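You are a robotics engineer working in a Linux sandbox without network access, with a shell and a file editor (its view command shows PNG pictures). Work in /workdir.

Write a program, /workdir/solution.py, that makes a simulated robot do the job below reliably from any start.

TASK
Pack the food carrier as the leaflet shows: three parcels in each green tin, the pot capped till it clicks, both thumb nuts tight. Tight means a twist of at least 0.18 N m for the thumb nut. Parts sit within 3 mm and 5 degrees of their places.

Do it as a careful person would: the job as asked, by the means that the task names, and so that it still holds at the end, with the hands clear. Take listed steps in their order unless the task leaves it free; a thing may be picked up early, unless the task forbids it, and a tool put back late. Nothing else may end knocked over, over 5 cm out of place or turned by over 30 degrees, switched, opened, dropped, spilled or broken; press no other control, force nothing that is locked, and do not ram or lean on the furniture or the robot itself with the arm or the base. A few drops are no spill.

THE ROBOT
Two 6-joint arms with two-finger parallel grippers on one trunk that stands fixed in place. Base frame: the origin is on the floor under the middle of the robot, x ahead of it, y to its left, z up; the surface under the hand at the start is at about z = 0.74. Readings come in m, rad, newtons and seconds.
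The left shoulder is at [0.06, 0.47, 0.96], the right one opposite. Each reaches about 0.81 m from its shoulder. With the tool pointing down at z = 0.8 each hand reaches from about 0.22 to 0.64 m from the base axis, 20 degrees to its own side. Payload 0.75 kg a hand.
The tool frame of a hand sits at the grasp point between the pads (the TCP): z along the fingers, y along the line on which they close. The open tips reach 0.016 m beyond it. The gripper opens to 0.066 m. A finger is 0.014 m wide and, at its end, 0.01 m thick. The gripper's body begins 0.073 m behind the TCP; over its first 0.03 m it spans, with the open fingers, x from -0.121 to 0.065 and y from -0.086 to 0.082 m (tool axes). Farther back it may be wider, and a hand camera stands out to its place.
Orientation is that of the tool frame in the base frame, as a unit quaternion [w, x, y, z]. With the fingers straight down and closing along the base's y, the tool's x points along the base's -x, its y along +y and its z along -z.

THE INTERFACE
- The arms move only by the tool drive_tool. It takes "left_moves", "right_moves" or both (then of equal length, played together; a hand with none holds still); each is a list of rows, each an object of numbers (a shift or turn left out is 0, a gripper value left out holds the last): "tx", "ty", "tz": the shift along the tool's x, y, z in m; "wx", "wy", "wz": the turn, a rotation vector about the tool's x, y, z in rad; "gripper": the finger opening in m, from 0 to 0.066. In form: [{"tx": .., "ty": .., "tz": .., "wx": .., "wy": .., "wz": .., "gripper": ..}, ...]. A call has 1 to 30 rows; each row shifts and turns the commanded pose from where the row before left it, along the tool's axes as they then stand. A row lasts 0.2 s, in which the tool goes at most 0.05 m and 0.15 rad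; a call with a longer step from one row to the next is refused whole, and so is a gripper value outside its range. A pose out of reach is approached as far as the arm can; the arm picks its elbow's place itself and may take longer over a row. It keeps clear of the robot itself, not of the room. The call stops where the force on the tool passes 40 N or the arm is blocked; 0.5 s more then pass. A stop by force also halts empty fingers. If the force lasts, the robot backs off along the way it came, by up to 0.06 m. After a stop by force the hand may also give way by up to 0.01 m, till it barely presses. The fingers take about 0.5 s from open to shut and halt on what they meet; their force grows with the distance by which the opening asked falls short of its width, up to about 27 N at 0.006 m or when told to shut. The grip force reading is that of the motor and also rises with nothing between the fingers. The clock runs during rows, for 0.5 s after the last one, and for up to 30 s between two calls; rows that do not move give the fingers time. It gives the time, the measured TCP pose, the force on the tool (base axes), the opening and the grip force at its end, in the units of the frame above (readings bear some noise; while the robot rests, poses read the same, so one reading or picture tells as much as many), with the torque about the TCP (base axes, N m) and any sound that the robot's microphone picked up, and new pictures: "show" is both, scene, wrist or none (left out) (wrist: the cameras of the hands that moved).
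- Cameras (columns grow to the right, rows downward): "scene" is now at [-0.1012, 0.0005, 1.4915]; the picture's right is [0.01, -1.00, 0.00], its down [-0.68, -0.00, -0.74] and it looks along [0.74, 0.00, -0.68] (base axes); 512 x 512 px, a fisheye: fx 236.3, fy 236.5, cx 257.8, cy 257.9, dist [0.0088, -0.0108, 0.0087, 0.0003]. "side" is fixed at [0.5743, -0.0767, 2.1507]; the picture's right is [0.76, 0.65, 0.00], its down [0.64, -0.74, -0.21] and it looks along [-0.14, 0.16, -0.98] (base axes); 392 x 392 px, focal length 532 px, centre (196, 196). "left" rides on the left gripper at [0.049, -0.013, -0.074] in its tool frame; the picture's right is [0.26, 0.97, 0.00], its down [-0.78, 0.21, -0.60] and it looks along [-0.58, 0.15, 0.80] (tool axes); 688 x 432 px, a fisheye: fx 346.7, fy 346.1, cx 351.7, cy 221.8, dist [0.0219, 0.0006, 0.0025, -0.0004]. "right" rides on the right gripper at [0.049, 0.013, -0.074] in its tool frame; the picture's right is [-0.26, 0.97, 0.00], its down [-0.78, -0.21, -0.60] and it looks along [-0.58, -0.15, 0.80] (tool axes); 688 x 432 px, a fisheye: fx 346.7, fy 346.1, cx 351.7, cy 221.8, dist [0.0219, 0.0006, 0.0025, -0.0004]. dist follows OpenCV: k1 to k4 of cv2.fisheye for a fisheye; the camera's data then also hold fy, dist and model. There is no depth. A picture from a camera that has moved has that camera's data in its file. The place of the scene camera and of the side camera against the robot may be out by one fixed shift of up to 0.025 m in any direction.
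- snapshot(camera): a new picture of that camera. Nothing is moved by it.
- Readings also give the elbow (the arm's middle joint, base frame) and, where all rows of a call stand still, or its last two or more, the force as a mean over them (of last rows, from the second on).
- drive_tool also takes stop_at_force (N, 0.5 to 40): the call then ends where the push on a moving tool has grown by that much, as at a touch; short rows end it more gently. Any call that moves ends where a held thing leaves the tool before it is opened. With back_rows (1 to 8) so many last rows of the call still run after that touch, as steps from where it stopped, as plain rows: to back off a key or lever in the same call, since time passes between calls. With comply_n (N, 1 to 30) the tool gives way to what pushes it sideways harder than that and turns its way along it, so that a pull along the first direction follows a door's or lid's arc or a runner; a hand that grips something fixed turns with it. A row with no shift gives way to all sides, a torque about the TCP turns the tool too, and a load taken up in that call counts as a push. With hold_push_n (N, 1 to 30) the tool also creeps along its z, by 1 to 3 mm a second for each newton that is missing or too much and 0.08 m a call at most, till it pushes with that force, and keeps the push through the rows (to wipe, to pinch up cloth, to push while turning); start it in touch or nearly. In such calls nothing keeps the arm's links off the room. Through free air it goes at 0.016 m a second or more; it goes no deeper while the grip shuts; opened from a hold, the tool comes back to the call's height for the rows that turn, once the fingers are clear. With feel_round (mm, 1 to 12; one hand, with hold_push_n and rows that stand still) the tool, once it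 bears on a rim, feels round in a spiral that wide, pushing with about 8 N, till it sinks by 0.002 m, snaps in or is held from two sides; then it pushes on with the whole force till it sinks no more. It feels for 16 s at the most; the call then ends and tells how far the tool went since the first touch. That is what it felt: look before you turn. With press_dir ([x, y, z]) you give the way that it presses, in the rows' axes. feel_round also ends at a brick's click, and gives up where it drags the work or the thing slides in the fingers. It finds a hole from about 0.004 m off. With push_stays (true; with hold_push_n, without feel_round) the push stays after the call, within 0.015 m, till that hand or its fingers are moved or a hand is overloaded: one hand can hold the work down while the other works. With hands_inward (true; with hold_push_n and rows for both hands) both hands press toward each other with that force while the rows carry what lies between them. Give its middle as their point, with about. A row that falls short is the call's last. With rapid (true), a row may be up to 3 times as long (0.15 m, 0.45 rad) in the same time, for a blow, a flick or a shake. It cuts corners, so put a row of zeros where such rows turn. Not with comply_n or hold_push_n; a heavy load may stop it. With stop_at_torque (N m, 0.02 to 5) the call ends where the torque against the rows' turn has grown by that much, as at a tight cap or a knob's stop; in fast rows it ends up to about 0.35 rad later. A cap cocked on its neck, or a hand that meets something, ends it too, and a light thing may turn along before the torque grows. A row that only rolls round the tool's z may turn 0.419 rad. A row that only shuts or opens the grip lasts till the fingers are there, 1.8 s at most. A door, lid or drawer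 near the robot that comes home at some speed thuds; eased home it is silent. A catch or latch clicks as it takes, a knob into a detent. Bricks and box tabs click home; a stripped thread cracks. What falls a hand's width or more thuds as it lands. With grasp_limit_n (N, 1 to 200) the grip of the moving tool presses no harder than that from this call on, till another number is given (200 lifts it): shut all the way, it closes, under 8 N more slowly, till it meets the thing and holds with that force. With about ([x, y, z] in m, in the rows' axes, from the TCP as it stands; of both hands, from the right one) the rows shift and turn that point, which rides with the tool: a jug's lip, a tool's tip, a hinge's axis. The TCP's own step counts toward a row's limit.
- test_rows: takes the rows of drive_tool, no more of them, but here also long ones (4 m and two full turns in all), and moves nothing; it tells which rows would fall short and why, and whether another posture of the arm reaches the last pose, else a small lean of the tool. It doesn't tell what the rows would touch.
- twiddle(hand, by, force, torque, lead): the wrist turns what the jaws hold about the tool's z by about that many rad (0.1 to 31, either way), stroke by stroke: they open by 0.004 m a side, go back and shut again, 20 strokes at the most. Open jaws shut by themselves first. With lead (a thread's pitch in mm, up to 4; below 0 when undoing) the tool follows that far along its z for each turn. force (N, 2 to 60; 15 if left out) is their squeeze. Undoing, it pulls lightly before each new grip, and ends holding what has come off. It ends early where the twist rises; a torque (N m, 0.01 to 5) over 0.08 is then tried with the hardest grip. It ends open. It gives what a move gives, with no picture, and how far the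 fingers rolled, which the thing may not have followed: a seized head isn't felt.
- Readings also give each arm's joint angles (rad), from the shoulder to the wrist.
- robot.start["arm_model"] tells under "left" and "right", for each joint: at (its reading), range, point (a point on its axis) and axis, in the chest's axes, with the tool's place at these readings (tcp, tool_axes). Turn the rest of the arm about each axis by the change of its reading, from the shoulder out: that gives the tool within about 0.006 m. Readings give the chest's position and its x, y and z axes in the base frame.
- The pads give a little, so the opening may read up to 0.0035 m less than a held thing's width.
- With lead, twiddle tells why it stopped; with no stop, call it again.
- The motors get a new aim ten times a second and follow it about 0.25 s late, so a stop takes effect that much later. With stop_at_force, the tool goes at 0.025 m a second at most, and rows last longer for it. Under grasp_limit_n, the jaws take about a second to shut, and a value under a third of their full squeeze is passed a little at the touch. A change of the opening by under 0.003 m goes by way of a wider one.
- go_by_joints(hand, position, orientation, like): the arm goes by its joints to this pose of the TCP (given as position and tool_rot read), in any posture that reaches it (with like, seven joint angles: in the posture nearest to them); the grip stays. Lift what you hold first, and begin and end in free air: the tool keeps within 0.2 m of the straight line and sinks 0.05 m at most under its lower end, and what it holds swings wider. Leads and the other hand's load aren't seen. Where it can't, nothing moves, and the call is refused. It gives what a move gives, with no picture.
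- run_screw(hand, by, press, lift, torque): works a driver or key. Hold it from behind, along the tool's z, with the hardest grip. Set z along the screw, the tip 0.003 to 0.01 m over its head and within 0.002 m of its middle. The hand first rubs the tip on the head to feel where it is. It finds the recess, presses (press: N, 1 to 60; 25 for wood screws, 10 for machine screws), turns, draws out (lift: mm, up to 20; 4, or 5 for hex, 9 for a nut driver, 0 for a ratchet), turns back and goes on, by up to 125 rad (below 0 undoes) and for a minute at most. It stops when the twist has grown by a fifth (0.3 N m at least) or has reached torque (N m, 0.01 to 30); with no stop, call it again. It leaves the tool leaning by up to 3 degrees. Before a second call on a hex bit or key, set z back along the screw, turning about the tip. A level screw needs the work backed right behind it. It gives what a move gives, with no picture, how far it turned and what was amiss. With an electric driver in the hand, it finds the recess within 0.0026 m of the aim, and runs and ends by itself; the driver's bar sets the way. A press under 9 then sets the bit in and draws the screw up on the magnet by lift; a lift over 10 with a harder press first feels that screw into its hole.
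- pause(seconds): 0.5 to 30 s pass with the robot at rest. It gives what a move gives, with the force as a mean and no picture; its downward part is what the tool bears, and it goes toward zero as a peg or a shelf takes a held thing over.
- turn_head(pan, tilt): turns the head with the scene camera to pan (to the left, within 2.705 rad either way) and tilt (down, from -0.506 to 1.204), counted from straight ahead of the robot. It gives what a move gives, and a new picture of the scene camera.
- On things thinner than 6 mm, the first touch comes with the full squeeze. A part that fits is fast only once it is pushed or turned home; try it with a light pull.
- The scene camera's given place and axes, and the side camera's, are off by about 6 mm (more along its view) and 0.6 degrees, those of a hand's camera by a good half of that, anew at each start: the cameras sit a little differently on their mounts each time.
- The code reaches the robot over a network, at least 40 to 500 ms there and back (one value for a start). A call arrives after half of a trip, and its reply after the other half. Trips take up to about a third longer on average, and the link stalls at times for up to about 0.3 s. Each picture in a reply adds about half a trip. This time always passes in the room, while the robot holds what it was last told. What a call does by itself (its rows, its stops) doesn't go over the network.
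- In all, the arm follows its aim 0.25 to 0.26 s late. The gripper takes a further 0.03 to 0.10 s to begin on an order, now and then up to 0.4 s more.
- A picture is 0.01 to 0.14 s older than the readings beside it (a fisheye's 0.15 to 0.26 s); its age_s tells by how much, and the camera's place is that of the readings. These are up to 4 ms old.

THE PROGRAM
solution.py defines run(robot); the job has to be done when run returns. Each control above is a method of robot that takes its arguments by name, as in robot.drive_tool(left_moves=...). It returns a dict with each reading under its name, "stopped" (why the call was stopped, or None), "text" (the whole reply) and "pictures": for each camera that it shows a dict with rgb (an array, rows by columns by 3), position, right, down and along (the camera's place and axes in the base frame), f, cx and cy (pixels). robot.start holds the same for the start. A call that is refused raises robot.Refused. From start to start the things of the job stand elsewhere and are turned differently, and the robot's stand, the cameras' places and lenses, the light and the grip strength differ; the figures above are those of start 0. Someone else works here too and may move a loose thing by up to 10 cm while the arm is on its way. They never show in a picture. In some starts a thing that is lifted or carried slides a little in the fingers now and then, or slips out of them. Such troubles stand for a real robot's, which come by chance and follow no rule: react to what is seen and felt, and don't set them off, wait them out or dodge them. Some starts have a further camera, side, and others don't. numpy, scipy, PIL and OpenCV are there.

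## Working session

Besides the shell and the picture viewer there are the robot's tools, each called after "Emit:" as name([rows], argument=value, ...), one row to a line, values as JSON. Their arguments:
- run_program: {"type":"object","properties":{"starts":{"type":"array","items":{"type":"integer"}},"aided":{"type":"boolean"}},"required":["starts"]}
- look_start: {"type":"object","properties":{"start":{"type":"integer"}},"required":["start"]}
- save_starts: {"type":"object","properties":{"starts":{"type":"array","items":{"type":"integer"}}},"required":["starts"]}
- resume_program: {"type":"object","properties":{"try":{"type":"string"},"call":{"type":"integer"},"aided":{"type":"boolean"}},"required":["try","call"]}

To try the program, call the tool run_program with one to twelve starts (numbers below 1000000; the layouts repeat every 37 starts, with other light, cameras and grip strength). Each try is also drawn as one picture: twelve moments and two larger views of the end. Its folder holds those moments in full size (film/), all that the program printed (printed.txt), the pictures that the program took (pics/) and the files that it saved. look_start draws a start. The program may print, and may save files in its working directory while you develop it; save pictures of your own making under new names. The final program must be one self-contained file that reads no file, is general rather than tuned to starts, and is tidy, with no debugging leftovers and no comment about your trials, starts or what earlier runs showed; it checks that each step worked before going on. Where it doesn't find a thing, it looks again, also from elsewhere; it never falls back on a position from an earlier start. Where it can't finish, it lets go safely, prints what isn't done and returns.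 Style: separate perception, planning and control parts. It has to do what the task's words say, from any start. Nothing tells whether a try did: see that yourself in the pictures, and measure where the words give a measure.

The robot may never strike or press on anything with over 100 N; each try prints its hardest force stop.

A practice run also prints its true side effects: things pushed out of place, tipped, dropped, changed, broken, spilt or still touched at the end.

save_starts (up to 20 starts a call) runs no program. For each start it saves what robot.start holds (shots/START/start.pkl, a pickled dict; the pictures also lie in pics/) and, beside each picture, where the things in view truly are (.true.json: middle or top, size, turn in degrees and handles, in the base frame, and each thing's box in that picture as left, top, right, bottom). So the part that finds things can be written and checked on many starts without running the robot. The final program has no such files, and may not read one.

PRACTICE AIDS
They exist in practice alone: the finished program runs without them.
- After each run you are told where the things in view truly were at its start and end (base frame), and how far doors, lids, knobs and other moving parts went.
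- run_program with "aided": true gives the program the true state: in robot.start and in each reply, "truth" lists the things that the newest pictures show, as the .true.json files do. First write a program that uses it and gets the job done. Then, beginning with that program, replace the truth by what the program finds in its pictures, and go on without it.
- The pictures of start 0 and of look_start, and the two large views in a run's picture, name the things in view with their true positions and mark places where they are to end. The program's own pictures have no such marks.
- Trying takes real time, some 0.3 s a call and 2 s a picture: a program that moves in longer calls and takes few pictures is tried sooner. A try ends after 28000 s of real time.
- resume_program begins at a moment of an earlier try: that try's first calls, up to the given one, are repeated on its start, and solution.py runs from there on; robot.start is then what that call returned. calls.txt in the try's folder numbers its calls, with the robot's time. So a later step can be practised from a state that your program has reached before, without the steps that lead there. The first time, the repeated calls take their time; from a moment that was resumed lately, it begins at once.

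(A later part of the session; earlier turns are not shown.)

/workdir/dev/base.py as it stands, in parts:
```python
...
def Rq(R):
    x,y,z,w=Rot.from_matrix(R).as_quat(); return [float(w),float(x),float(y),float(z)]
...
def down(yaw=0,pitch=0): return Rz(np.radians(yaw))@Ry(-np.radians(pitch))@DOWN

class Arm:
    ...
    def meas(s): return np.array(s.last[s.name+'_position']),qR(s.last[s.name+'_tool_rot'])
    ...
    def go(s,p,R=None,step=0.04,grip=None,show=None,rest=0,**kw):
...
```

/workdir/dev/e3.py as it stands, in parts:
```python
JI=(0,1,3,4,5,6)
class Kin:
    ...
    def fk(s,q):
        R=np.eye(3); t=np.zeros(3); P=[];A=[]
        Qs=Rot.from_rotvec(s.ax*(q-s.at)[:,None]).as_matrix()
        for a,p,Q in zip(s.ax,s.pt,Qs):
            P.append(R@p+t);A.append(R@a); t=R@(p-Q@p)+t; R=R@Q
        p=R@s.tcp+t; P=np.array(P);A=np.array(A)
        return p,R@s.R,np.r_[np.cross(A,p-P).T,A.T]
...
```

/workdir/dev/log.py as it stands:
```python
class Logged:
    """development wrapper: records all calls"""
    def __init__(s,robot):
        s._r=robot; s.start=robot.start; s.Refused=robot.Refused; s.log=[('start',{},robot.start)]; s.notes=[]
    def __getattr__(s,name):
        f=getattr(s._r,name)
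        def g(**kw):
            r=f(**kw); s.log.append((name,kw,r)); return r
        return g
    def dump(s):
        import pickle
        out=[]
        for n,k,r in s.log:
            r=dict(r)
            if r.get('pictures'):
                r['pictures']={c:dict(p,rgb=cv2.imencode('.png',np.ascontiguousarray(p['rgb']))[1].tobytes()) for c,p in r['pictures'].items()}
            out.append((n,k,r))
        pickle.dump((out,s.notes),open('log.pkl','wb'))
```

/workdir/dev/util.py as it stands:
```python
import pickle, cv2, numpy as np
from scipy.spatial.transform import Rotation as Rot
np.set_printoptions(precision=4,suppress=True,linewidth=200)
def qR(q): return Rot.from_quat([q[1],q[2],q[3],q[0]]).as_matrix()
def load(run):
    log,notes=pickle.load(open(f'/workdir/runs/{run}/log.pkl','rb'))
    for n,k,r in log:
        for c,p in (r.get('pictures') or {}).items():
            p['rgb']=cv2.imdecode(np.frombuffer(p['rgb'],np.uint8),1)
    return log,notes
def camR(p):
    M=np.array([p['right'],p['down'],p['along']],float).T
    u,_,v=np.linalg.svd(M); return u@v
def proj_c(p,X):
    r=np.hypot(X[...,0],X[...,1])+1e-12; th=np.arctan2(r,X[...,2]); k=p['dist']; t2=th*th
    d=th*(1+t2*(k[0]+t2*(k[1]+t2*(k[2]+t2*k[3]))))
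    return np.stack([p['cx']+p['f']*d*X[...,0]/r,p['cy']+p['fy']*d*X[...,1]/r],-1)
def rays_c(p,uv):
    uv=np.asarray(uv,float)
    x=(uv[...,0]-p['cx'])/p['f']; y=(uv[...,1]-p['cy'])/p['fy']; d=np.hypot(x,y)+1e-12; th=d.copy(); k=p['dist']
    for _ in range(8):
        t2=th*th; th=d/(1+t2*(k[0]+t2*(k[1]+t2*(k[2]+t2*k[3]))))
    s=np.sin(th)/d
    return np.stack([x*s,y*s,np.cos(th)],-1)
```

```bash
cd /workdir; cat $(ls -d runs/* | tail -1)/printed.txt | cut -c1-230
```

```text
right cmd [ 0.3 -0.4  1. ] err mm [0.6 0.4 1. ] deg [ 0.7  0.3 -0.2] F [8.0, 2.3, 3.8] w 0.066 stop None t 2.4
left hand would fall short: row 1 (row 1: the arm is stretched; short by 0.363 m and 0.0 rad; no clear posture reaches the last pose from here)
{'stopped': None, 'text': 'every row is in reach', 'every row is in reach': '', 'pictures': {}}
gbj q [-0.6 20.8 -0.5 -1.5  3.8  2. ] cmd [0. 0. 0. 0. 0. 0.] diff [  0.6 -20.8   0.5   1.5  -3.8  -2. ] F [9.1, -6.8, 0.9] [0.18, 0.24, -0.02]
time_s: 4.3
left_position: [0.2996, 0.2809, 0.9438]
left_tool_rot: [-0.009, -0.001, 1.0, 0.008]
left_force: [9.1, -6.8, 0.9]
left_wrist_torque: [0.18, 0.24, -0.02]
left_grip_width: 0.0658
left_finger_
step10 q [ 3.6 19.  15.7  9.4  1.9  1.9] cmd [10. 10. 10. 10. 10. 10.] diff [ 6.4 -9.  -5.7  0.6  8.1  8.1] F [3.7, -3.9, 1.2] [0.0, -0.11, -0.01]
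step20 q [14.4 21.7 20.7 18.4 13.4  9.1] cmd [20. 20. 20. 20. 20. 20.] diff [ 5.6 -1.7 -0.7  1.6  6.6 10.9] F [0.4, -0.1, 2.3] [-0.11, -0.28, -0.07]
step25 q [22.3 29.9 25.3 23.3 20.6 25. ] cmd [25. 25. 25. 25. 25. 25.] diff [ 2.7 -4.9 -0.3  1.7  4.4 -0. ] F [1.8, -0.5, 2.5] [-0.12, -0.33, -0.09]
step30 q [27.4 31.2 33.  29.  20.6 25.7] cmd [30. 30. 30. 30. 30. 30.] diff [ 2.6 -1.2 -3.   1.   9.4  4.3] F [0.7, 0.0, 2.7] [-0.1, -0.25, -0.03]
step32 q [28.7 36.7 33.6 31.9 33.  27.9] cmd [32. 32. 32. 32. 32. 32.] diff [ 3.3 -4.7 -1.6  0.1 -1.   4.1] F [-1.8, 3.2, 0.7] [-0.21, -0.25, -0.04]
step34 q [32.7 39.  33.5 32.1 33.7 31.8] cmd [34. 34. 34. 34. 34. 34.] diff [ 1.3 -5.   0.5  1.9  0.3  2.2] F [0.3, -1.0, 3.0] [0.13, 0.11, -0.02]
step20 q [22.1 37.2 33.3 24.7 22.5 24.1] cmd [20. 20. 20. 20. 20. 20.] diff [ -2.1 -17.2 -13.3  -4.7  -2.5  -4.1] F [2.2, -2.9, -4.1] [0.13, 0.32, 0.05]
step0 q [ 0.4 18.  17.3  6.   3.8  2.1] cmd [-0. -0.  0. -0. -0. -0.] diff [ -0.4 -18.  -17.3  -6.   -3.8  -2.1] F [0.5, -1.2, -4.7] [0.1, 0.33, 0.07]
step-10 q [ -4.2   7.8   7.  -11.   -1.8  -3.9] cmd [-10. -10. -10. -10. -10. -10.] diff [ -5.8 -17.8 -17.    1.   -8.2  -6.1] F [1.1, -1.0, -4.5] [0.19, 0.31, 0.04]
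step-20 q [-17.1  -2.3  -3.8 -18.8 -13.4 -19.8] cmd [-20. -20. -20. -20. -20. -20.] diff [ -2.9 -17.7 -16.2  -1.2  -6.6  -0.2] F [1.6, -1.3, -5.0] [0.13, 0.33, 0.05]
step-25 q [-27.4  -8.1  -9.6 -19.  -19.1 -28.1] cmd [-25. -25. -25. -25. -25. -25.] diff [  2.4 -16.9 -15.4  -6.   -5.9   3.1] F [2.4, -2.4, -4.2] [0.1, 0.32, 0.03]
step-30 q [-32.  -12.  -12.7 -21.4 -25.3 -29.8] cmd [-30. -30. -30. -30. -30. -30.] diff [  2.  -18.  -17.3  -8.6  -4.7  -0.2] F [1.7, -0.9, -4.8] [0.07, 0.28, 0.1]
step-32 q [-32.4 -14.4 -15.  -30.8 -29.2 -30.7] cmd [-32. -32. -32. -32. -32. -32.] diff [  0.4 -17.6 -17.   -1.2  -2.8  -1.3] F [2.4, -1.6, -3.8] [0.13, 0.35, 0.09]
step-34 q [-34.  -15.9 -15.9 -31.1 -34.1 -34.1] cmd [-34. -34. -34. -34. -34. -34.] diff [  0.  -18.1 -18.1  -2.9   0.1   0.1] F [1.4, -1.6, -4.8] [0.24, 0.23, 0.01]
step0 q [ -9.1   0.6   1.2  -3.   -2.1 -13.9] cmd [-0. -0.  0. -0. -0. -0.] diff [ 9.1 -0.6 -1.2  3.   2.1 13.9] F [1.0, -0.8, 3.2] [-0.13, -0.31, -0.09]
step10 q [ 6.7  8.6 13.9  6.2  3.7  8.3] cmd [10. 10. 10. 10. 10. 10.] diff [ 3.3  1.4 -3.9  3.8  6.3  1.7] F [1.1, -0.2, 3.6] [-0.08, -0.26, -0.03]
step20 q [15.1 21.2 20.8 19.5 18.2  9.4] cmd [20. 20. 20. 20. 20. 20.] diff [ 4.9 -1.2 -0.8  0.5  1.8 10.6] F [-0.2, 0.9, 2.5] [-0.13, -0.27, -0.04]
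pause1 q [15.5 22.1 21.  19.3 19.9 12. ] cmd [20. 20. 20. 20. 20. 20.] diff [ 4.5 -2.1 -1.   0.7  0.1  8. ] F [-1.2, 0.3, 2.1] [-0.11, -0.31, -0.01]
pause5 q [15.1 23.2 22.5 20.3 21.7 11.1] cmd [20. 20. 20. 20. 20. 20.] diff [ 4.9 -3.2 -2.5 -0.3 -1.7  8.9] F [-0.2, 0.7, 1.6] [-0.08, -0.2, -0.06]
ramp-1 q [-53.9 -39.8 -40.5 -60.  -56.9 -49.7] cmd [-60. -60. -60. -60. -60. -60.] diff [ -6.1 -20.2 -19.5   0.   -3.1 -10.3] F [1.3, -1.2, -5.4] [0.08, 0.28, 0.02]
ramp+1 q [13.  24.  21.5 16.9 11.6 14.3] cmd [20. 20. 20. 20. 20. 20.] diff [ 7.  -4.  -1.5  3.1  8.4  5.7] F [1.1, 0.0, 2.6] [-0.11, -0.31, -0.04]
ramp-2 q [-66.8 -35.2 -46.7 -49.9 -56.3 -68.4] cmd [-60. -60. -60. -60. -60. -60.] diff [  6.8 -24.8 -13.3 -10.1  -3.7   8.4] F [0.5, -1.4, -4.3] [0.1, 0.33, 0.04]
ramp+2 q [13.5 20.3 22.5 17.5  8.6 12.6] cmd [20. 20. 20. 20. 20. 20.] diff [ 6.5 -0.3 -2.5  2.5 11.4  7.4] F [0.4, 0.0, 3.6] [-0.13, -0.29, -0.01]
ramp-4 q [-61.9 -38.7 -45.2 -50.2 -56.8 -61.3] cmd [-60. -60. -60. -60. -60. -60.] diff [  1.9 -21.3 -14.8  -9.8  -3.2   1.3] F [-0.1, -1.3, -4.9] [0.08, 0.34, 0.08]
ramp+4 q [20.6 24.6 18.5 12.5 14.8 19.7] cmd [20. 20. 20. 20. 20. 20.] diff [-0.6 -4.6  1.5  7.5  5.2  0.3] F [0.9, -0.9, 3.1] [-0.16, -0.28, -0.1]
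ramp-8 q [-60.4 -39.8 -43.  -52.5 -56.6 -57. ] cmd [-60. -60. -60. -60. -60. -60.] diff [  0.4 -20.2 -17.   -7.5  -3.4  -3. ] F [0.7, -0.4, -5.0] [0.07, 0.29, 0.05]
ramp+8 q [22.5 18.7 24.8 17.4 13.3 23.6] cmd [20. 20. 20. 20. 20. 20.] diff [-2.5  1.3 -4.8  2.6  6.7 -3.6] F [0.7, -0.7, 2.8] [-0.12, -0.33, -0.07]
dither1 q [-1.6  9.   9.   1.3 -3.6  1.9] cmd [-0. -0.  0. -0. -0. -0.] diff [ 1.6 -9.  -9.  -1.3  3.6 -1.9] F [0.8, -0.5, -1.2] [-0.13, -0.3, -0.02]
dither2 q [ 3.1 10.8  8.4 -3.4 -3.9  8.5] cmd [-0. -0. -0. -0.  0. -0.] diff [ -3.1 -10.8  -8.4   3.4   3.9  -8.5] F [-1.7, 0.5, -2.0] [-0.17, -0.31, -0.03]
gbj q [ 1.2  5.4 16.4 -1.5 -3.   6.3] cmd [0. 0. 0. 0. 0. 0.] diff [ -1.2  -5.4 -16.4   1.5   3.   -6.3] F [-9.9, 10.6, -0.4] [-0.3, -0.17, 0.05]
time_s: 50.1
left_position: [0.3968, 0.103, 0.8926]
left_tool_rot: [-0.008, 0.34, 0.941, 0.005]
left_force: [-9.9, 10.6, -0.4]
left_wrist_torque: [-0.3, -0.17, 0.05]
left_grip_width: 0.0658
left_finge
step10 q [ 7.5 15.7 19.1 10.3  5.3  8.6] cmd [10. 10. 10. 10. 10. 10.] diff [ 2.5 -5.7 -9.1 -0.3  4.7  1.4] F [-4.8, 5.3, 1.0] [-0.16, -0.28, -0.02]
step20 q [20.  23.2 21.8 14.4 18.1 18.1] cmd [20. 20. 20. 20. 20. 20.] diff [ 0.  -3.2 -1.8  5.6  1.9  1.9] F [-0.6, -0.5, 3.6] [-0.13, -0.28, -0.07]
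step25 q [23.4 26.8 29.5 21.  21.7 27.2] cmd [25. 25. 25. 25. 25. 25.] diff [ 1.6 -1.8 -4.5  4.   3.3 -2.2] F [-1.1, 0.4, 3.0] [-0.15, -0.25, -0.02]
step30 q [26.  31.  34.6 28.1 24.7 25.8] cmd [30. 30. 30. 30. 30. 30.] diff [ 4.  -1.  -4.6  1.9  5.3  4.2] F [0.1, -0.8, 2.8] [-0.18, -0.3, -0.04]
step32 q [31.8 36.8 34.3 28.2 30.8 29. ] cmd [32. 32. 32. 32. 32. 32.] diff [ 0.2 -4.8 -2.3  3.8  1.2  3. ] F [-3.3, 2.5, 2.0] [-0.23, -0.27, -0.04]
step34 q [34.3 37.4 41.4 29.8 29.  33.5] cmd [34. 34. 34. 34. 34. 34.] diff [-0.3 -3.4 -7.4  4.2  5.   0.5] F [0.0, -1.3, 4.0] [0.18, 0.07, -0.02]
step20 q [19.9 36.9 32.4 23.2 25.7 23. ] cmd [20. 20. 20. 20. 20. 20.] diff [  0.1 -16.9 -12.4  -3.2  -5.7  -3. ] F [-4.8, 6.1, -0.9] [-0.02, 0.11, 0.06]
step0 q [ 2.  38.   9.   4.7  4.8  2.8] cmd [-0.  0. -0.  0.  0.  0.] diff [ -2.  -38.   -9.   -4.7  -4.8  -2.8] F [6.3, -7.2, -3.6] [0.15, 0.32, 0.07]
step-10 q [-6.4 34.5 -7.6 -6.3 -3.6 -2.5] cmd [-10. -10. -10. -10. -10. -10.] diff [ -3.6 -44.5  -2.4  -3.7  -6.4  -7.5] F [1.3, -2.3, -6.7] [-0.14, 0.02, 0.03]
step-20 q [-19.3  22.1 -11.9 -16.7 -15.7 -18.9] cmd [-20. -20. -20. -20. -20. -20.] diff [ -0.7 -42.1  -8.1  -3.3  -4.3  -1.1] F [2.7, -2.9, -5.3] [0.14, 0.33, 0.05]
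step-25 q [-21.8  15.2 -14.8 -22.2 -21.1 -18. ] cmd [-25. -25. -25. -25. -25. -25.] diff [ -3.2 -40.2 -10.2  -2.8  -3.9  -7. ] F [2.0, -2.3, -4.8] [0.08, 0.23, 0.04]
step-30 q [-27.   10.  -19.2 -26.5 -25.1 -30.9] cmd [-30. -30. -30. -30. -30. -30.] diff [ -3.  -40.  -10.8  -3.5  -4.9   0.9] F [3.8, -3.9, -5.2] [0.17, 0.3, 0.06]
step-32 q [-30.2   8.2 -24.3 -26.1 -31.8 -34.3] cmd [-32. -32. -32. -32. -32. -32.] diff [ -1.8 -40.2  -7.7  -5.9  -0.2   2.3] F [8.5, -8.3, -2.4] [0.22, 0.28, 0.05]
step-34 q [-31.9   4.  -23.2 -30.5 -37.8 -36.7] cmd [-34. -34. -34. -34. -34. -34.] diff [ -2.1 -38.  -10.8  -3.5   3.8   2.7] F [7.9, -9.4, -3.2] [0.19, 0.26, 0.05]
step0 q [  1.2  14.9 -12.4  -2.7   5.6  -2.3] cmd [-0.  0. -0. -0.  0.  0.] diff [ -1.2 -14.9  12.4   2.7  -5.6   2.3] F [-1.7, 1.3, 2.5] [-0.14, -0.31, -0.08]
step10 q [10.3 19.3  3.   5.5  8.9 12.8] cmd [10. 10. 10. 10. 10. 10.] diff [-0.3 -9.3  7.   4.5  1.1 -2.8] F [0.3, 0.5, 3.3] [-0.19, -0.24, -0.04]
step20 q [17.1 32.8  9.4 16.9 21.7 14.6] cmd [20. 20. 20. 20. 20. 20.] diff [  2.9 -12.8  10.6   3.1  -1.7   5.4] F [-1.4, 1.0, 2.3] [-0.15, -0.25, -0.02]
pause1 q [17.1 32.7 12.9 17.9 20.2 13.6] cmd [20. 20. 20. 20. 20. 20.] diff [  2.9 -12.7   7.1   2.1  -0.2   6.4] F [1.9, -1.0, 3.2] [-0.07, -0.2, -0.04]
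pause5 q [17.6 35.9 12.4 19.1 23.7 13.8] cmd [20. 20. 20. 20. 20. 20.] diff [  2.4 -15.9   7.6   0.9  -3.7   6.2] F [0.3, 0.2, 2.5] [-0.01, -0.18, -0.01]
ramp-1 q [-63.3 -26.4 -36.4 -53.3 -58.9 -63.7] cmd [-60. -60. -60. -60. -60. -60.] diff [  3.3 -33.6 -23.6  -6.7  -1.1   3.7] F [3.8, -2.3, -4.4] [0.18, 0.35, 0.02]
ramp+1 q [20.1 27.3 17.4 16.2 17.5 19.6] cmd [20. 20. 20. 20. 20. 20.] diff [-0.1 -7.3  2.6  3.8  2.5  0.4] F [-0.2, -0.3, 2.5] [-0.21, -0.29, -0.03]
ramp-2 q [-61.9 -26.9 -38.3 -55.2 -60.1 -61.9] cmd [-60. -60. -60. -60. -60. -60.] diff [  1.9 -33.1 -21.7  -4.8   0.1   1.9] F [2.8, -2.1, -5.2] [0.13, 0.31, 0.07]
ramp+2 q [16.7 26.1 19.6 15.3 19.2 18.4] cmd [20. 20. 20. 20. 20. 20.] diff [ 3.3 -6.1  0.4  4.7  0.8  1.6] F [0.3, -1.6, 3.3] [-0.06, -0.19, -0.01]
ramp-4 q [-63.8 -24.2 -49.1 -56.1 -49.3 -59.6] cmd [-60. -60. -60. -60. -60. -60.] diff [  3.8 -35.8 -10.9  -3.9 -10.7  -0.4] F [2.7, -3.1, -5.2] [0.18, 0.3, 0.06]
ramp+4 q [17.8 17.4 34.8 16.  10.  12.8] cmd [20. 20. 20. 20. 20. 20.] diff [  2.2   2.6 -14.8   4.   10.    7.2] F [1.8, -0.9, 4.5] [0.18, 0.04, -0.06]
ramp-8 q [-61.8 -19.8 -50.4 -55.3 -50.6 -62.1] cmd [-60. -60. -60. -60. -60. -60.] diff [  1.8 -40.2  -9.6  -4.7  -9.4   2.1] F [3.3, -3.2, -4.3] [0.12, 0.32, 0.06]
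ramp+8 q [14.4 28.9 14.6 19.6 21.3 11.1] cmd [20. 20. 20. 20. 20. 20.] diff [ 5.6 -8.9  5.4  0.4 -1.3  8.9] F [0.7, 1.0, 2.9] [-0.15, -0.28, 0.0]
dither1 q [ 1.  23.5  3.3 -1.4  1.   1.7] cmd [-0.  0. -0.  0.  0.  0.] diff [ -1.  -23.5  -3.3   1.4  -1.   -1.7] F [0.0, 0.2, -1.6] [-0.23, -0.23, 0.03]
dither2 q [-4.9 22.2  8.1  1.2  2.8 -9.4] cmd [-0.  0. -0. -0.  0. -0.] diff [  4.9 -22.2  -8.1  -1.2  -2.8   9.4] F [-4.5, 6.4, -3.6] [-0.24, -0.21, 0.0]
```

```bash
cd /workdir; cat > dev/a3.py <<'E'
import sys; sys.path.insert(0,'/workdir/dev')
from util import *
exec(open('dev/base.py').read()); exec(open('dev/e3.py').read())
np.set_printoptions(precision=1,suppress=True,linewidth=220,formatter={'float':lambda v:f'{v:6.1f}'})
log,notes=load(sys.argv[1])
K=Kin(log[0][2]['arm_model']['left'])
rs=[r for n,k,r in log[2:] if n!='test_rows']
for (tag,q,qc,F,T),r in zip(notes,rs):
    p,R,J=K.fk(qc); qr=np.array(r['left_joint angles'])[list(JI)]
    print(f'{tag:8s}','raw',(qc-qr)*1e3,'ik',(qc-q)*1e3,'perr',(np.array(r['left_position'])-p)*1e3,'rerr',Rot.from_matrix(qR(r['left_tool_rot'])@R.T).as_rotvec()*1e3,r['time_s'])
E
python3 dev/a3.py 006_start0
```

```text
gbj      raw [   1.6  -20.9   -0.9    0.6   -2.9    0.5] ik [   0.6  -20.8    0.5    1.5   -3.8   -2.0] perr [  -0.4    0.9   -6.2] rerr [  16.0   18.0    2.0] 4.3
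step10   raw [   5.6   -8.9   -4.9    0.6    7.1    8.5] ik [   6.4   -9.0   -5.7    0.6    8.1    8.1] perr [   1.0    1.8   -4.3] rerr [   4.3    4.9   -1.9] 5.2
step20   raw [   5.6   -0.9   -1.9    1.6    9.1   11.5] ik [   5.6   -1.7   -0.7    1.6    6.6   10.9] perr [   2.1    0.8   -0.8] rerr [  -2.1   -4.0   -5.8] 6.1
step25   raw [   3.6   -3.9   -1.9    1.6    5.1    0.5] ik [   2.7   -4.9   -0.3    1.7    4.4   -0.0] perr [   1.2    0.4   -1.6] rerr [   1.7   -0.3    2.1] 7.0
step30   raw [   3.6   -0.9   -3.9    0.6   10.1    3.5] ik [   2.6   -1.2   -3.0    1.0    9.4    4.3] perr [   1.3    0.2   -1.3] rerr [  -2.9   -4.6   -1.8] 7.8
step32   raw [   1.6   -3.9   -1.9    1.6   -1.9    4.5] ik [   3.3   -4.7   -1.6    0.1   -1.0    4.1] perr [  -0.0    1.3   -1.7] rerr [   4.4    5.8   -0.8] 8.7
step34   raw [   0.6   -3.9    0.1    3.6    0.1    0.5] ik [   1.3   -5.0    0.5    1.9    0.3    2.2] perr [   0.5    0.5   -1.3] rerr [   3.7    2.2   -1.6] 9.5
step20   raw [  -1.4  -15.9  -13.9   -3.4   -1.9   -6.5] ik [  -2.1  -17.2  -13.3   -4.7   -2.5   -4.1] perr [  -5.0    2.2   -8.4] rerr [  18.0   28.0    4.0] 10.4
step0    raw [  -0.4  -18.9  -17.9   -4.4   -3.9   -3.5] ik [  -0.4  -18.0  -17.3   -6.0   -3.8   -2.1] perr [  -5.9    3.1  -10.1] rerr [  20.0   34.0    4.0] 11.3
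step-10  raw [  -5.4  -16.9  -17.9   -0.4   -6.9   -6.5] ik [  -5.8  -17.8  -17.0    1.0   -8.2   -6.1] perr [  -6.6    3.1  -10.2] rerr [  27.1   33.3   -0.0] 12.2
step-20  raw [  -1.4  -17.9  -16.9   -2.4   -6.9    0.5] ik [  -2.9  -17.7  -16.2   -1.2   -6.6   -0.2] perr [  -5.7    3.0  -10.3] rerr [  23.7   32.9   -2.2] 13.0
step-25  raw [   2.6  -17.9  -14.9   -5.4   -6.9    2.5] ik [   2.4  -16.9  -15.4   -6.0   -5.9    3.1] perr [  -4.9    3.3   -9.9] rerr [  18.6   33.8    1.5] 13.9
step-30  raw [   0.6  -17.9  -18.9   -8.4   -4.9   -0.5] ik [   2.0  -18.0  -17.3   -8.6   -4.7   -0.2] perr [  -5.5    2.9  -10.9] rerr [  17.3   36.9    5.2] 14.8
step-32  raw [   0.6  -17.9  -18.9   -1.4   -2.9   -0.5] ik [   0.4  -17.6  -17.0   -1.2   -2.8   -1.3] perr [  -4.5    3.3  -10.7] rerr [  21.3   30.7    2.2] 15.7
step-34  raw [   0.6  -19.9  -16.9   -2.4    0.1   -0.5] ik [   0.0  -18.1  -18.1   -2.9    0.1    0.1] perr [  -4.6    2.7  -11.2] rerr [  19.2   30.7    0.9] 16.5
step0    raw [   9.6    0.1   -0.9    2.6    3.1   12.5] ik [   9.1   -0.6   -1.2    3.0    2.1   13.9] perr [   2.1    2.6   -0.5] rerr [   2.0   -2.0   -6.0] 17.4
step10   raw [   4.6    2.1   -4.9    3.6    6.1    3.5] ik [   3.3    1.4   -3.9    3.8    6.3    1.7] perr [   1.1    1.3   -0.7] rerr [   0.3   -5.1    0.1] 18.3
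step20   raw [   3.6   -0.9   -1.9    1.6    2.1    7.5] ik [   4.9   -1.2   -0.8    0.5    1.8   10.6] perr [   1.1    1.1   -0.6] rerr [  -0.2    0.0   -5.8] 19.1
pause1   raw [   3.6   -1.9   -1.9   -0.4    2.1    7.5] ik [   4.5   -2.1   -1.0    0.7    0.1    8.0] perr [   0.7    1.3   -0.9] rerr [   1.9    2.1   -3.9] 20.8
pause5   raw [   3.6   -1.9   -2.9   -0.4    0.1    7.5] ik [   4.9   -3.2   -2.5   -0.3   -1.7    8.9] perr [  -0.0    1.8   -1.6] rerr [   3.9    6.1   -3.9] 26.5
ramp-1   raw [  -4.4  -19.9  -20.9   -0.4   -1.9   -9.5] ik [  -6.1  -20.2  -19.5    0.0   -3.1  -10.3] perr [  -5.7    1.6  -13.0] rerr [  23.0   35.4    4.3] 27.5
ramp+1   raw [   7.6   -3.9   -1.9    3.6    9.1    6.5] ik [   7.0   -4.0   -1.5    3.1    8.4    5.7] perr [   2.6    1.3   -1.7] rerr [   0.0   -4.0    0.1] 28.6
ramp-2   raw [   5.6  -24.9  -13.9   -8.4   -2.9    6.5] ik [   6.8  -24.8  -13.3  -10.1   -3.7    8.4] perr [  -3.0    2.7  -12.7] rerr [  17.2   39.4    1.7] 29.7
ramp+2   raw [   5.6   -0.9   -2.9    4.6   12.1    6.5] ik [   6.5   -0.3   -2.5    2.5   11.4    7.4] perr [   2.7    0.9   -0.9] rerr [  -4.0   -8.0   -1.8] 30.7
ramp-4   raw [   0.6  -20.9  -14.9   -7.4   -2.9    1.5] ik [   1.9  -21.3  -14.8   -9.8   -3.2    1.3] perr [  -4.2    1.6  -12.0] rerr [  15.0   37.5    3.5] 32.2
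ramp+4   raw [   0.6   -3.9    0.1    6.6    5.1    0.5] ik [  -0.6   -4.6    1.5    7.5    5.2    0.3] perr [   1.9    0.0   -1.1] rerr [   3.9   -6.0   -4.0] 33.7
ramp-8   raw [   0.6  -19.9  -16.9   -7.4   -2.9   -2.5] ik [   0.4  -20.2  -17.0   -7.5   -3.4   -3.0] perr [  -4.8    1.9  -12.3] rerr [  16.9   37.5    5.7] 36.0
ramp+8   raw [  -3.4    1.1   -2.9    3.6    5.1   -4.5] ik [  -2.5    1.3   -4.8    2.6    6.7   -3.6] perr [  -0.3   -0.1   -1.0] rerr [   0.0   -4.0    0.1] 38.2
dither1  raw [   1.6   -9.9   -7.9   -1.4    3.1   -1.5] ik [   1.6   -9.0   -9.0   -1.3    3.6   -1.9] perr [  -1.6    1.6   -5.2] rerr [   8.0   12.0    4.0] 42.1
dither2  raw [  -4.4  -11.9   -7.9    3.6    3.1   -8.5] ik [  -3.1  -10.8   -8.4    3.4    3.9   -8.5] perr [  -1.8    1.0   -5.6] rerr [  12.0   10.0    4.0] 48.4
gbj      raw [  -1.3   -3.0  -18.2    2.2    4.8   -5.3] ik [  -1.2   -5.4  -16.4    1.5    3.0   -6.3] perr [  -3.2    3.0   -7.4] rerr [  14.9   11.6    4.7] 50.1
step10   raw [   1.7   -7.0   -6.2    1.2    1.8    0.7] ik [   2.5   -5.7   -9.1   -0.3    4.7    1.4] perr [  -0.5    2.3   -5.4] rerr [   7.2    6.9    1.3] 51.0
step20   raw [  -0.3   -3.0   -2.2    4.2    2.8    3.7] ik [   0.0   -3.2   -1.8    5.6    1.9    1.9] perr [   0.6    1.0   -2.1] rerr [   5.8   -2.0   -3.5] 51.9
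step25   raw [   0.7   -1.0   -5.2    2.2    3.8   -0.3] ik [   1.6   -1.8   -4.5    4.0    3.3   -2.2] perr [   0.6    1.6   -2.2] rerr [   4.9   -0.9    2.6] 52.8
step30   raw [   4.7   -1.0   -4.2    2.2    3.8    4.7] ik [   4.0   -1.0   -4.6    1.9    5.3    4.2] perr [   1.5    1.8   -1.8] rerr [   1.0   -1.0   -0.7] 53.6
step32   raw [   0.7   -5.0   -4.2    2.2    3.8    1.7] ik [   0.2   -4.8   -2.3    3.8    1.2    3.0] perr [   0.1    1.2   -2.9] rerr [   6.5    1.2   -4.0] 54.5
step34   raw [  -0.3   -4.0   -7.2    4.2    4.8    1.7] ik [  -0.3   -3.4   -7.4    4.2    5.0    0.5] perr [  -0.5    1.6   -3.7] rerr [   7.0    0.8   -2.1] 55.3
step20   raw [  -0.3  -18.0  -10.2   -2.8   -6.2   -3.3] ik [   0.1  -16.9  -12.4   -3.2   -5.7   -3.0] perr [  -4.5    4.2  -11.5] rerr [  24.4   25.4    3.9] 56.2
step0    raw [  -3.3  -38.0   -9.2   -2.8   -5.2   -4.3] ik [  -2.0  -38.0   -9.0   -4.7   -4.8   -2.8] perr [  -5.6    3.3  -21.5] rerr [  35.2   38.3    2.1] 57.1
step-10  raw [  -2.3  -45.0   -2.2   -4.8   -6.2   -5.3] ik [  -3.6  -44.5   -2.4   -3.7   -6.4   -7.5] perr [  -5.1    1.8  -23.2] rerr [  36.5   39.0    4.9] 57.9
step-20  raw [  -0.3  -41.0  -10.2   -2.8   -4.2    0.7] ik [  -0.7  -42.1   -8.1   -3.3   -4.3   -1.1] perr [  -4.5    3.3  -23.9] rerr [  37.2   40.0    1.3] 58.8
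step-25  raw [  -3.3  -41.0   -8.2   -1.8   -4.2   -4.3] ik [  -3.2  -40.2  -10.2   -2.8   -3.9   -7.0] perr [  -5.4    2.5  -23.7] rerr [  36.9   39.7    4.5] 59.7
step-30  raw [  -3.3  -39.0  -13.2   -3.8   -4.2    0.7] ik [  -3.0  -40.0  -10.8   -3.5   -4.9    0.9] perr [  -5.6    2.6  -24.0] rerr [  37.6   41.2   -3.0] 60.6
step-32  raw [  -2.3  -39.0   -8.2   -5.8    0.8    2.7] ik [  -1.8  -40.2   -7.7   -5.9   -0.2    2.3] perr [  -4.2    1.4  -23.2] rerr [  30.6   37.7   -2.8] 61.4
step-34  raw [  -2.3  -39.0  -10.2   -3.8    2.8    1.7] ik [  -2.1  -38.0  -10.8   -3.5    3.8    2.7] perr [  -3.9    1.5  -23.0] rerr [  30.0   33.9   -4.1] 62.3
step0    raw [  -1.3  -14.0   11.8    3.2   -3.2    2.7] ik [  -1.2  -14.9   12.4    2.7   -5.6    2.3] perr [   0.9   -1.1   -3.9] rerr [   7.7    3.6   -4.2] 63.4
step10   raw [  -0.3   -9.0    5.8    5.2    1.8   -2.3] ik [  -0.3   -9.3    7.0    4.5    1.1   -2.8] perr [   1.6   -0.7   -2.7] rerr [   3.8   -2.5    1.2] 64.2
step20   raw [   2.7  -13.0   10.8    3.2   -1.2    5.7] ik [   2.9  -12.8   10.6    3.1   -1.7    5.4] perr [   2.7    0.0   -3.4] rerr [   4.6    0.6   -3.5] 65.1
pause1   raw [   2.7  -13.0    8.8    3.2   -1.2    5.7] ik [   2.9  -12.7    7.1    2.1   -0.2    6.4] perr [   2.1    0.4   -4.3] rerr [   5.2    2.5   -4.1] 66.8
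pause5   raw [   2.7  -15.0    4.8    3.2   -2.2    5.7] ik [   2.4  -15.9    7.6    0.9   -3.7    6.2] perr [   1.2    0.7   -5.7] rerr [   9.2    7.5   -4.2] 72.4
ramp-1   raw [   3.7  -34.0  -24.2   -7.8   -0.2    3.7] ik [   3.3  -33.6  -23.6   -6.7   -1.1    3.7] perr [  -4.6    5.1  -25.5] rerr [  36.2   46.3    0.8] 73.7
ramp+1   raw [  -0.3   -6.0    1.8    4.2    4.8    0.7] ik [  -0.1   -7.3    2.6    3.8    2.5    0.4] perr [   1.0   -0.1   -2.9] rerr [   3.9   -1.3   -1.6] 75.0
ramp-2   raw [   1.7  -34.0  -20.2   -5.8   -2.2    2.7] ik [   1.9  -33.1  -21.7   -4.8    0.1    1.9] perr [  -4.3    4.3  -24.6] rerr [  34.8   42.5    0.9] 76.5
ramp+2   raw [   2.7   -6.0   -0.2    4.2    0.8    1.7] ik [   3.3   -6.1    0.4    4.7    0.8    1.6] perr [   1.8    1.8   -2.9] rerr [   6.6   -0.1    0.2] 78.0
ramp-4   raw [   3.7  -36.0  -10.2   -1.8  -11.2   -1.3] ik [   3.8  -35.8  -10.9   -3.9  -10.7   -0.4] perr [  -3.1    4.8  -22.8] rerr [  37.0   43.9    5.5] 79.5
ramp+4   raw [   2.7    3.0  -14.2    4.2    9.8    7.7] ik [   2.2    2.6  -14.8    4.0   10.0    7.2] perr [  -0.0    2.8   -2.9] rerr [   3.8   -1.2   -6.0] 81.0
ramp-8   raw [   1.7  -39.0  -10.2   -3.8   -7.2    0.7] ik [   1.8  -40.2   -9.6   -4.7   -9.4    2.1] perr [  -3.6    3.6  -24.7] rerr [  38.1   45.6    1.0] 83.2
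ramp+8   raw [   4.7   -8.0    4.8    1.2   -1.2    8.7] ik [   5.6   -8.9    5.4    0.4   -1.3    8.9] perr [   2.6    1.4   -2.9] rerr [   3.4    3.2   -3.4] 85.5
dither1  raw [  -1.3  -23.0   -4.2    0.2   -0.2   -0.3] ik [  -1.0  -23.5   -3.3    1.4   -1.0   -1.7] perr [  -2.0    1.8  -12.7] rerr [  21.4   17.8    0.2] 89.8
dither2  raw [   5.7  -23.0   -8.2   -1.8   -2.2    8.7] ik [   4.9  -22.2   -8.1   -1.2   -2.8    9.4] perr [  -1.3    4.7  -13.4] rerr [  23.4   23.4   -4.2] 96.5
```

```bash
cd /workdir; cat > dev/e4.py <<'E'
import time
def run(robot):
    robot=Logged(robot)
    try: body(robot)
    finally: robot.dump()
def body(robot):
    print('wall',time.time()%10000)
    np.set_printoptions(precision=1,suppress=True,linewidth=220,formatter={'float':lambda v:f'{v:6.1f}'})
    L=Arm(robot,'left'); R=Arm(robot,'right')
    R.go([0.3,-0.4,1.0],down(0))
    P=np.array([0.30,0.28,0.97])
    r=robot.go_by_joints(hand='left',position=list(P),orientation=Rq(down(0)),like=L.last['left_joint angles']); L.last=r; L.p=P.copy(); L.R=down(0)
    def do(tag,pts,**kw):
        rows=[]
        for p in pts: rows+=L.rows(P+np.array(p)*1e-3,L.R)
        L.last=robot.drive_tool(left_moves=rows,**kw)
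        p,Rm=L.meas()
        print(f'{tag:8s}','pos',(p-P)*1e3,'err',(p-L.p)*1e3,'rerr',Rot.from_matrix(Rm@L.R.T).as_rotvec()*1e3,L.last['left_force'],L.last['time_s'],L.last['stopped'])
    for k in range(3): do('zero',[(0,0,0)])
    do('zero10',[(0,0,0)]*10)
    for k in range(6): do('updown',[(0,0,20),(0,0,20),(0,0,10),(0,0,0)])
    for k in range(5): do('updslow',[(0,0,20),(0,0,16),(0,0,12),(0,0,8),(0,0,4),(0,0,2),(0,0,1),(0,0,0),(0,0,0),(0,0,0)])
    for k in range(8): do('down2',[(0,0,-2*(k+1))])
    for k in range(8): do('down.2',[(0,0,-16-.2*(k+1))])
    for k in range(10): do('x.5',[(0.5*(k+1),0,-17.6)])
    for k in range(5): do('sof',[(0,0,0),(0,0,-20)],stop_at_force=30)
    print('wall',time.time()%10000)
E
cat dev/base.py dev/log.py dev/e4.py > solution.py
```

```text
(no output)
```

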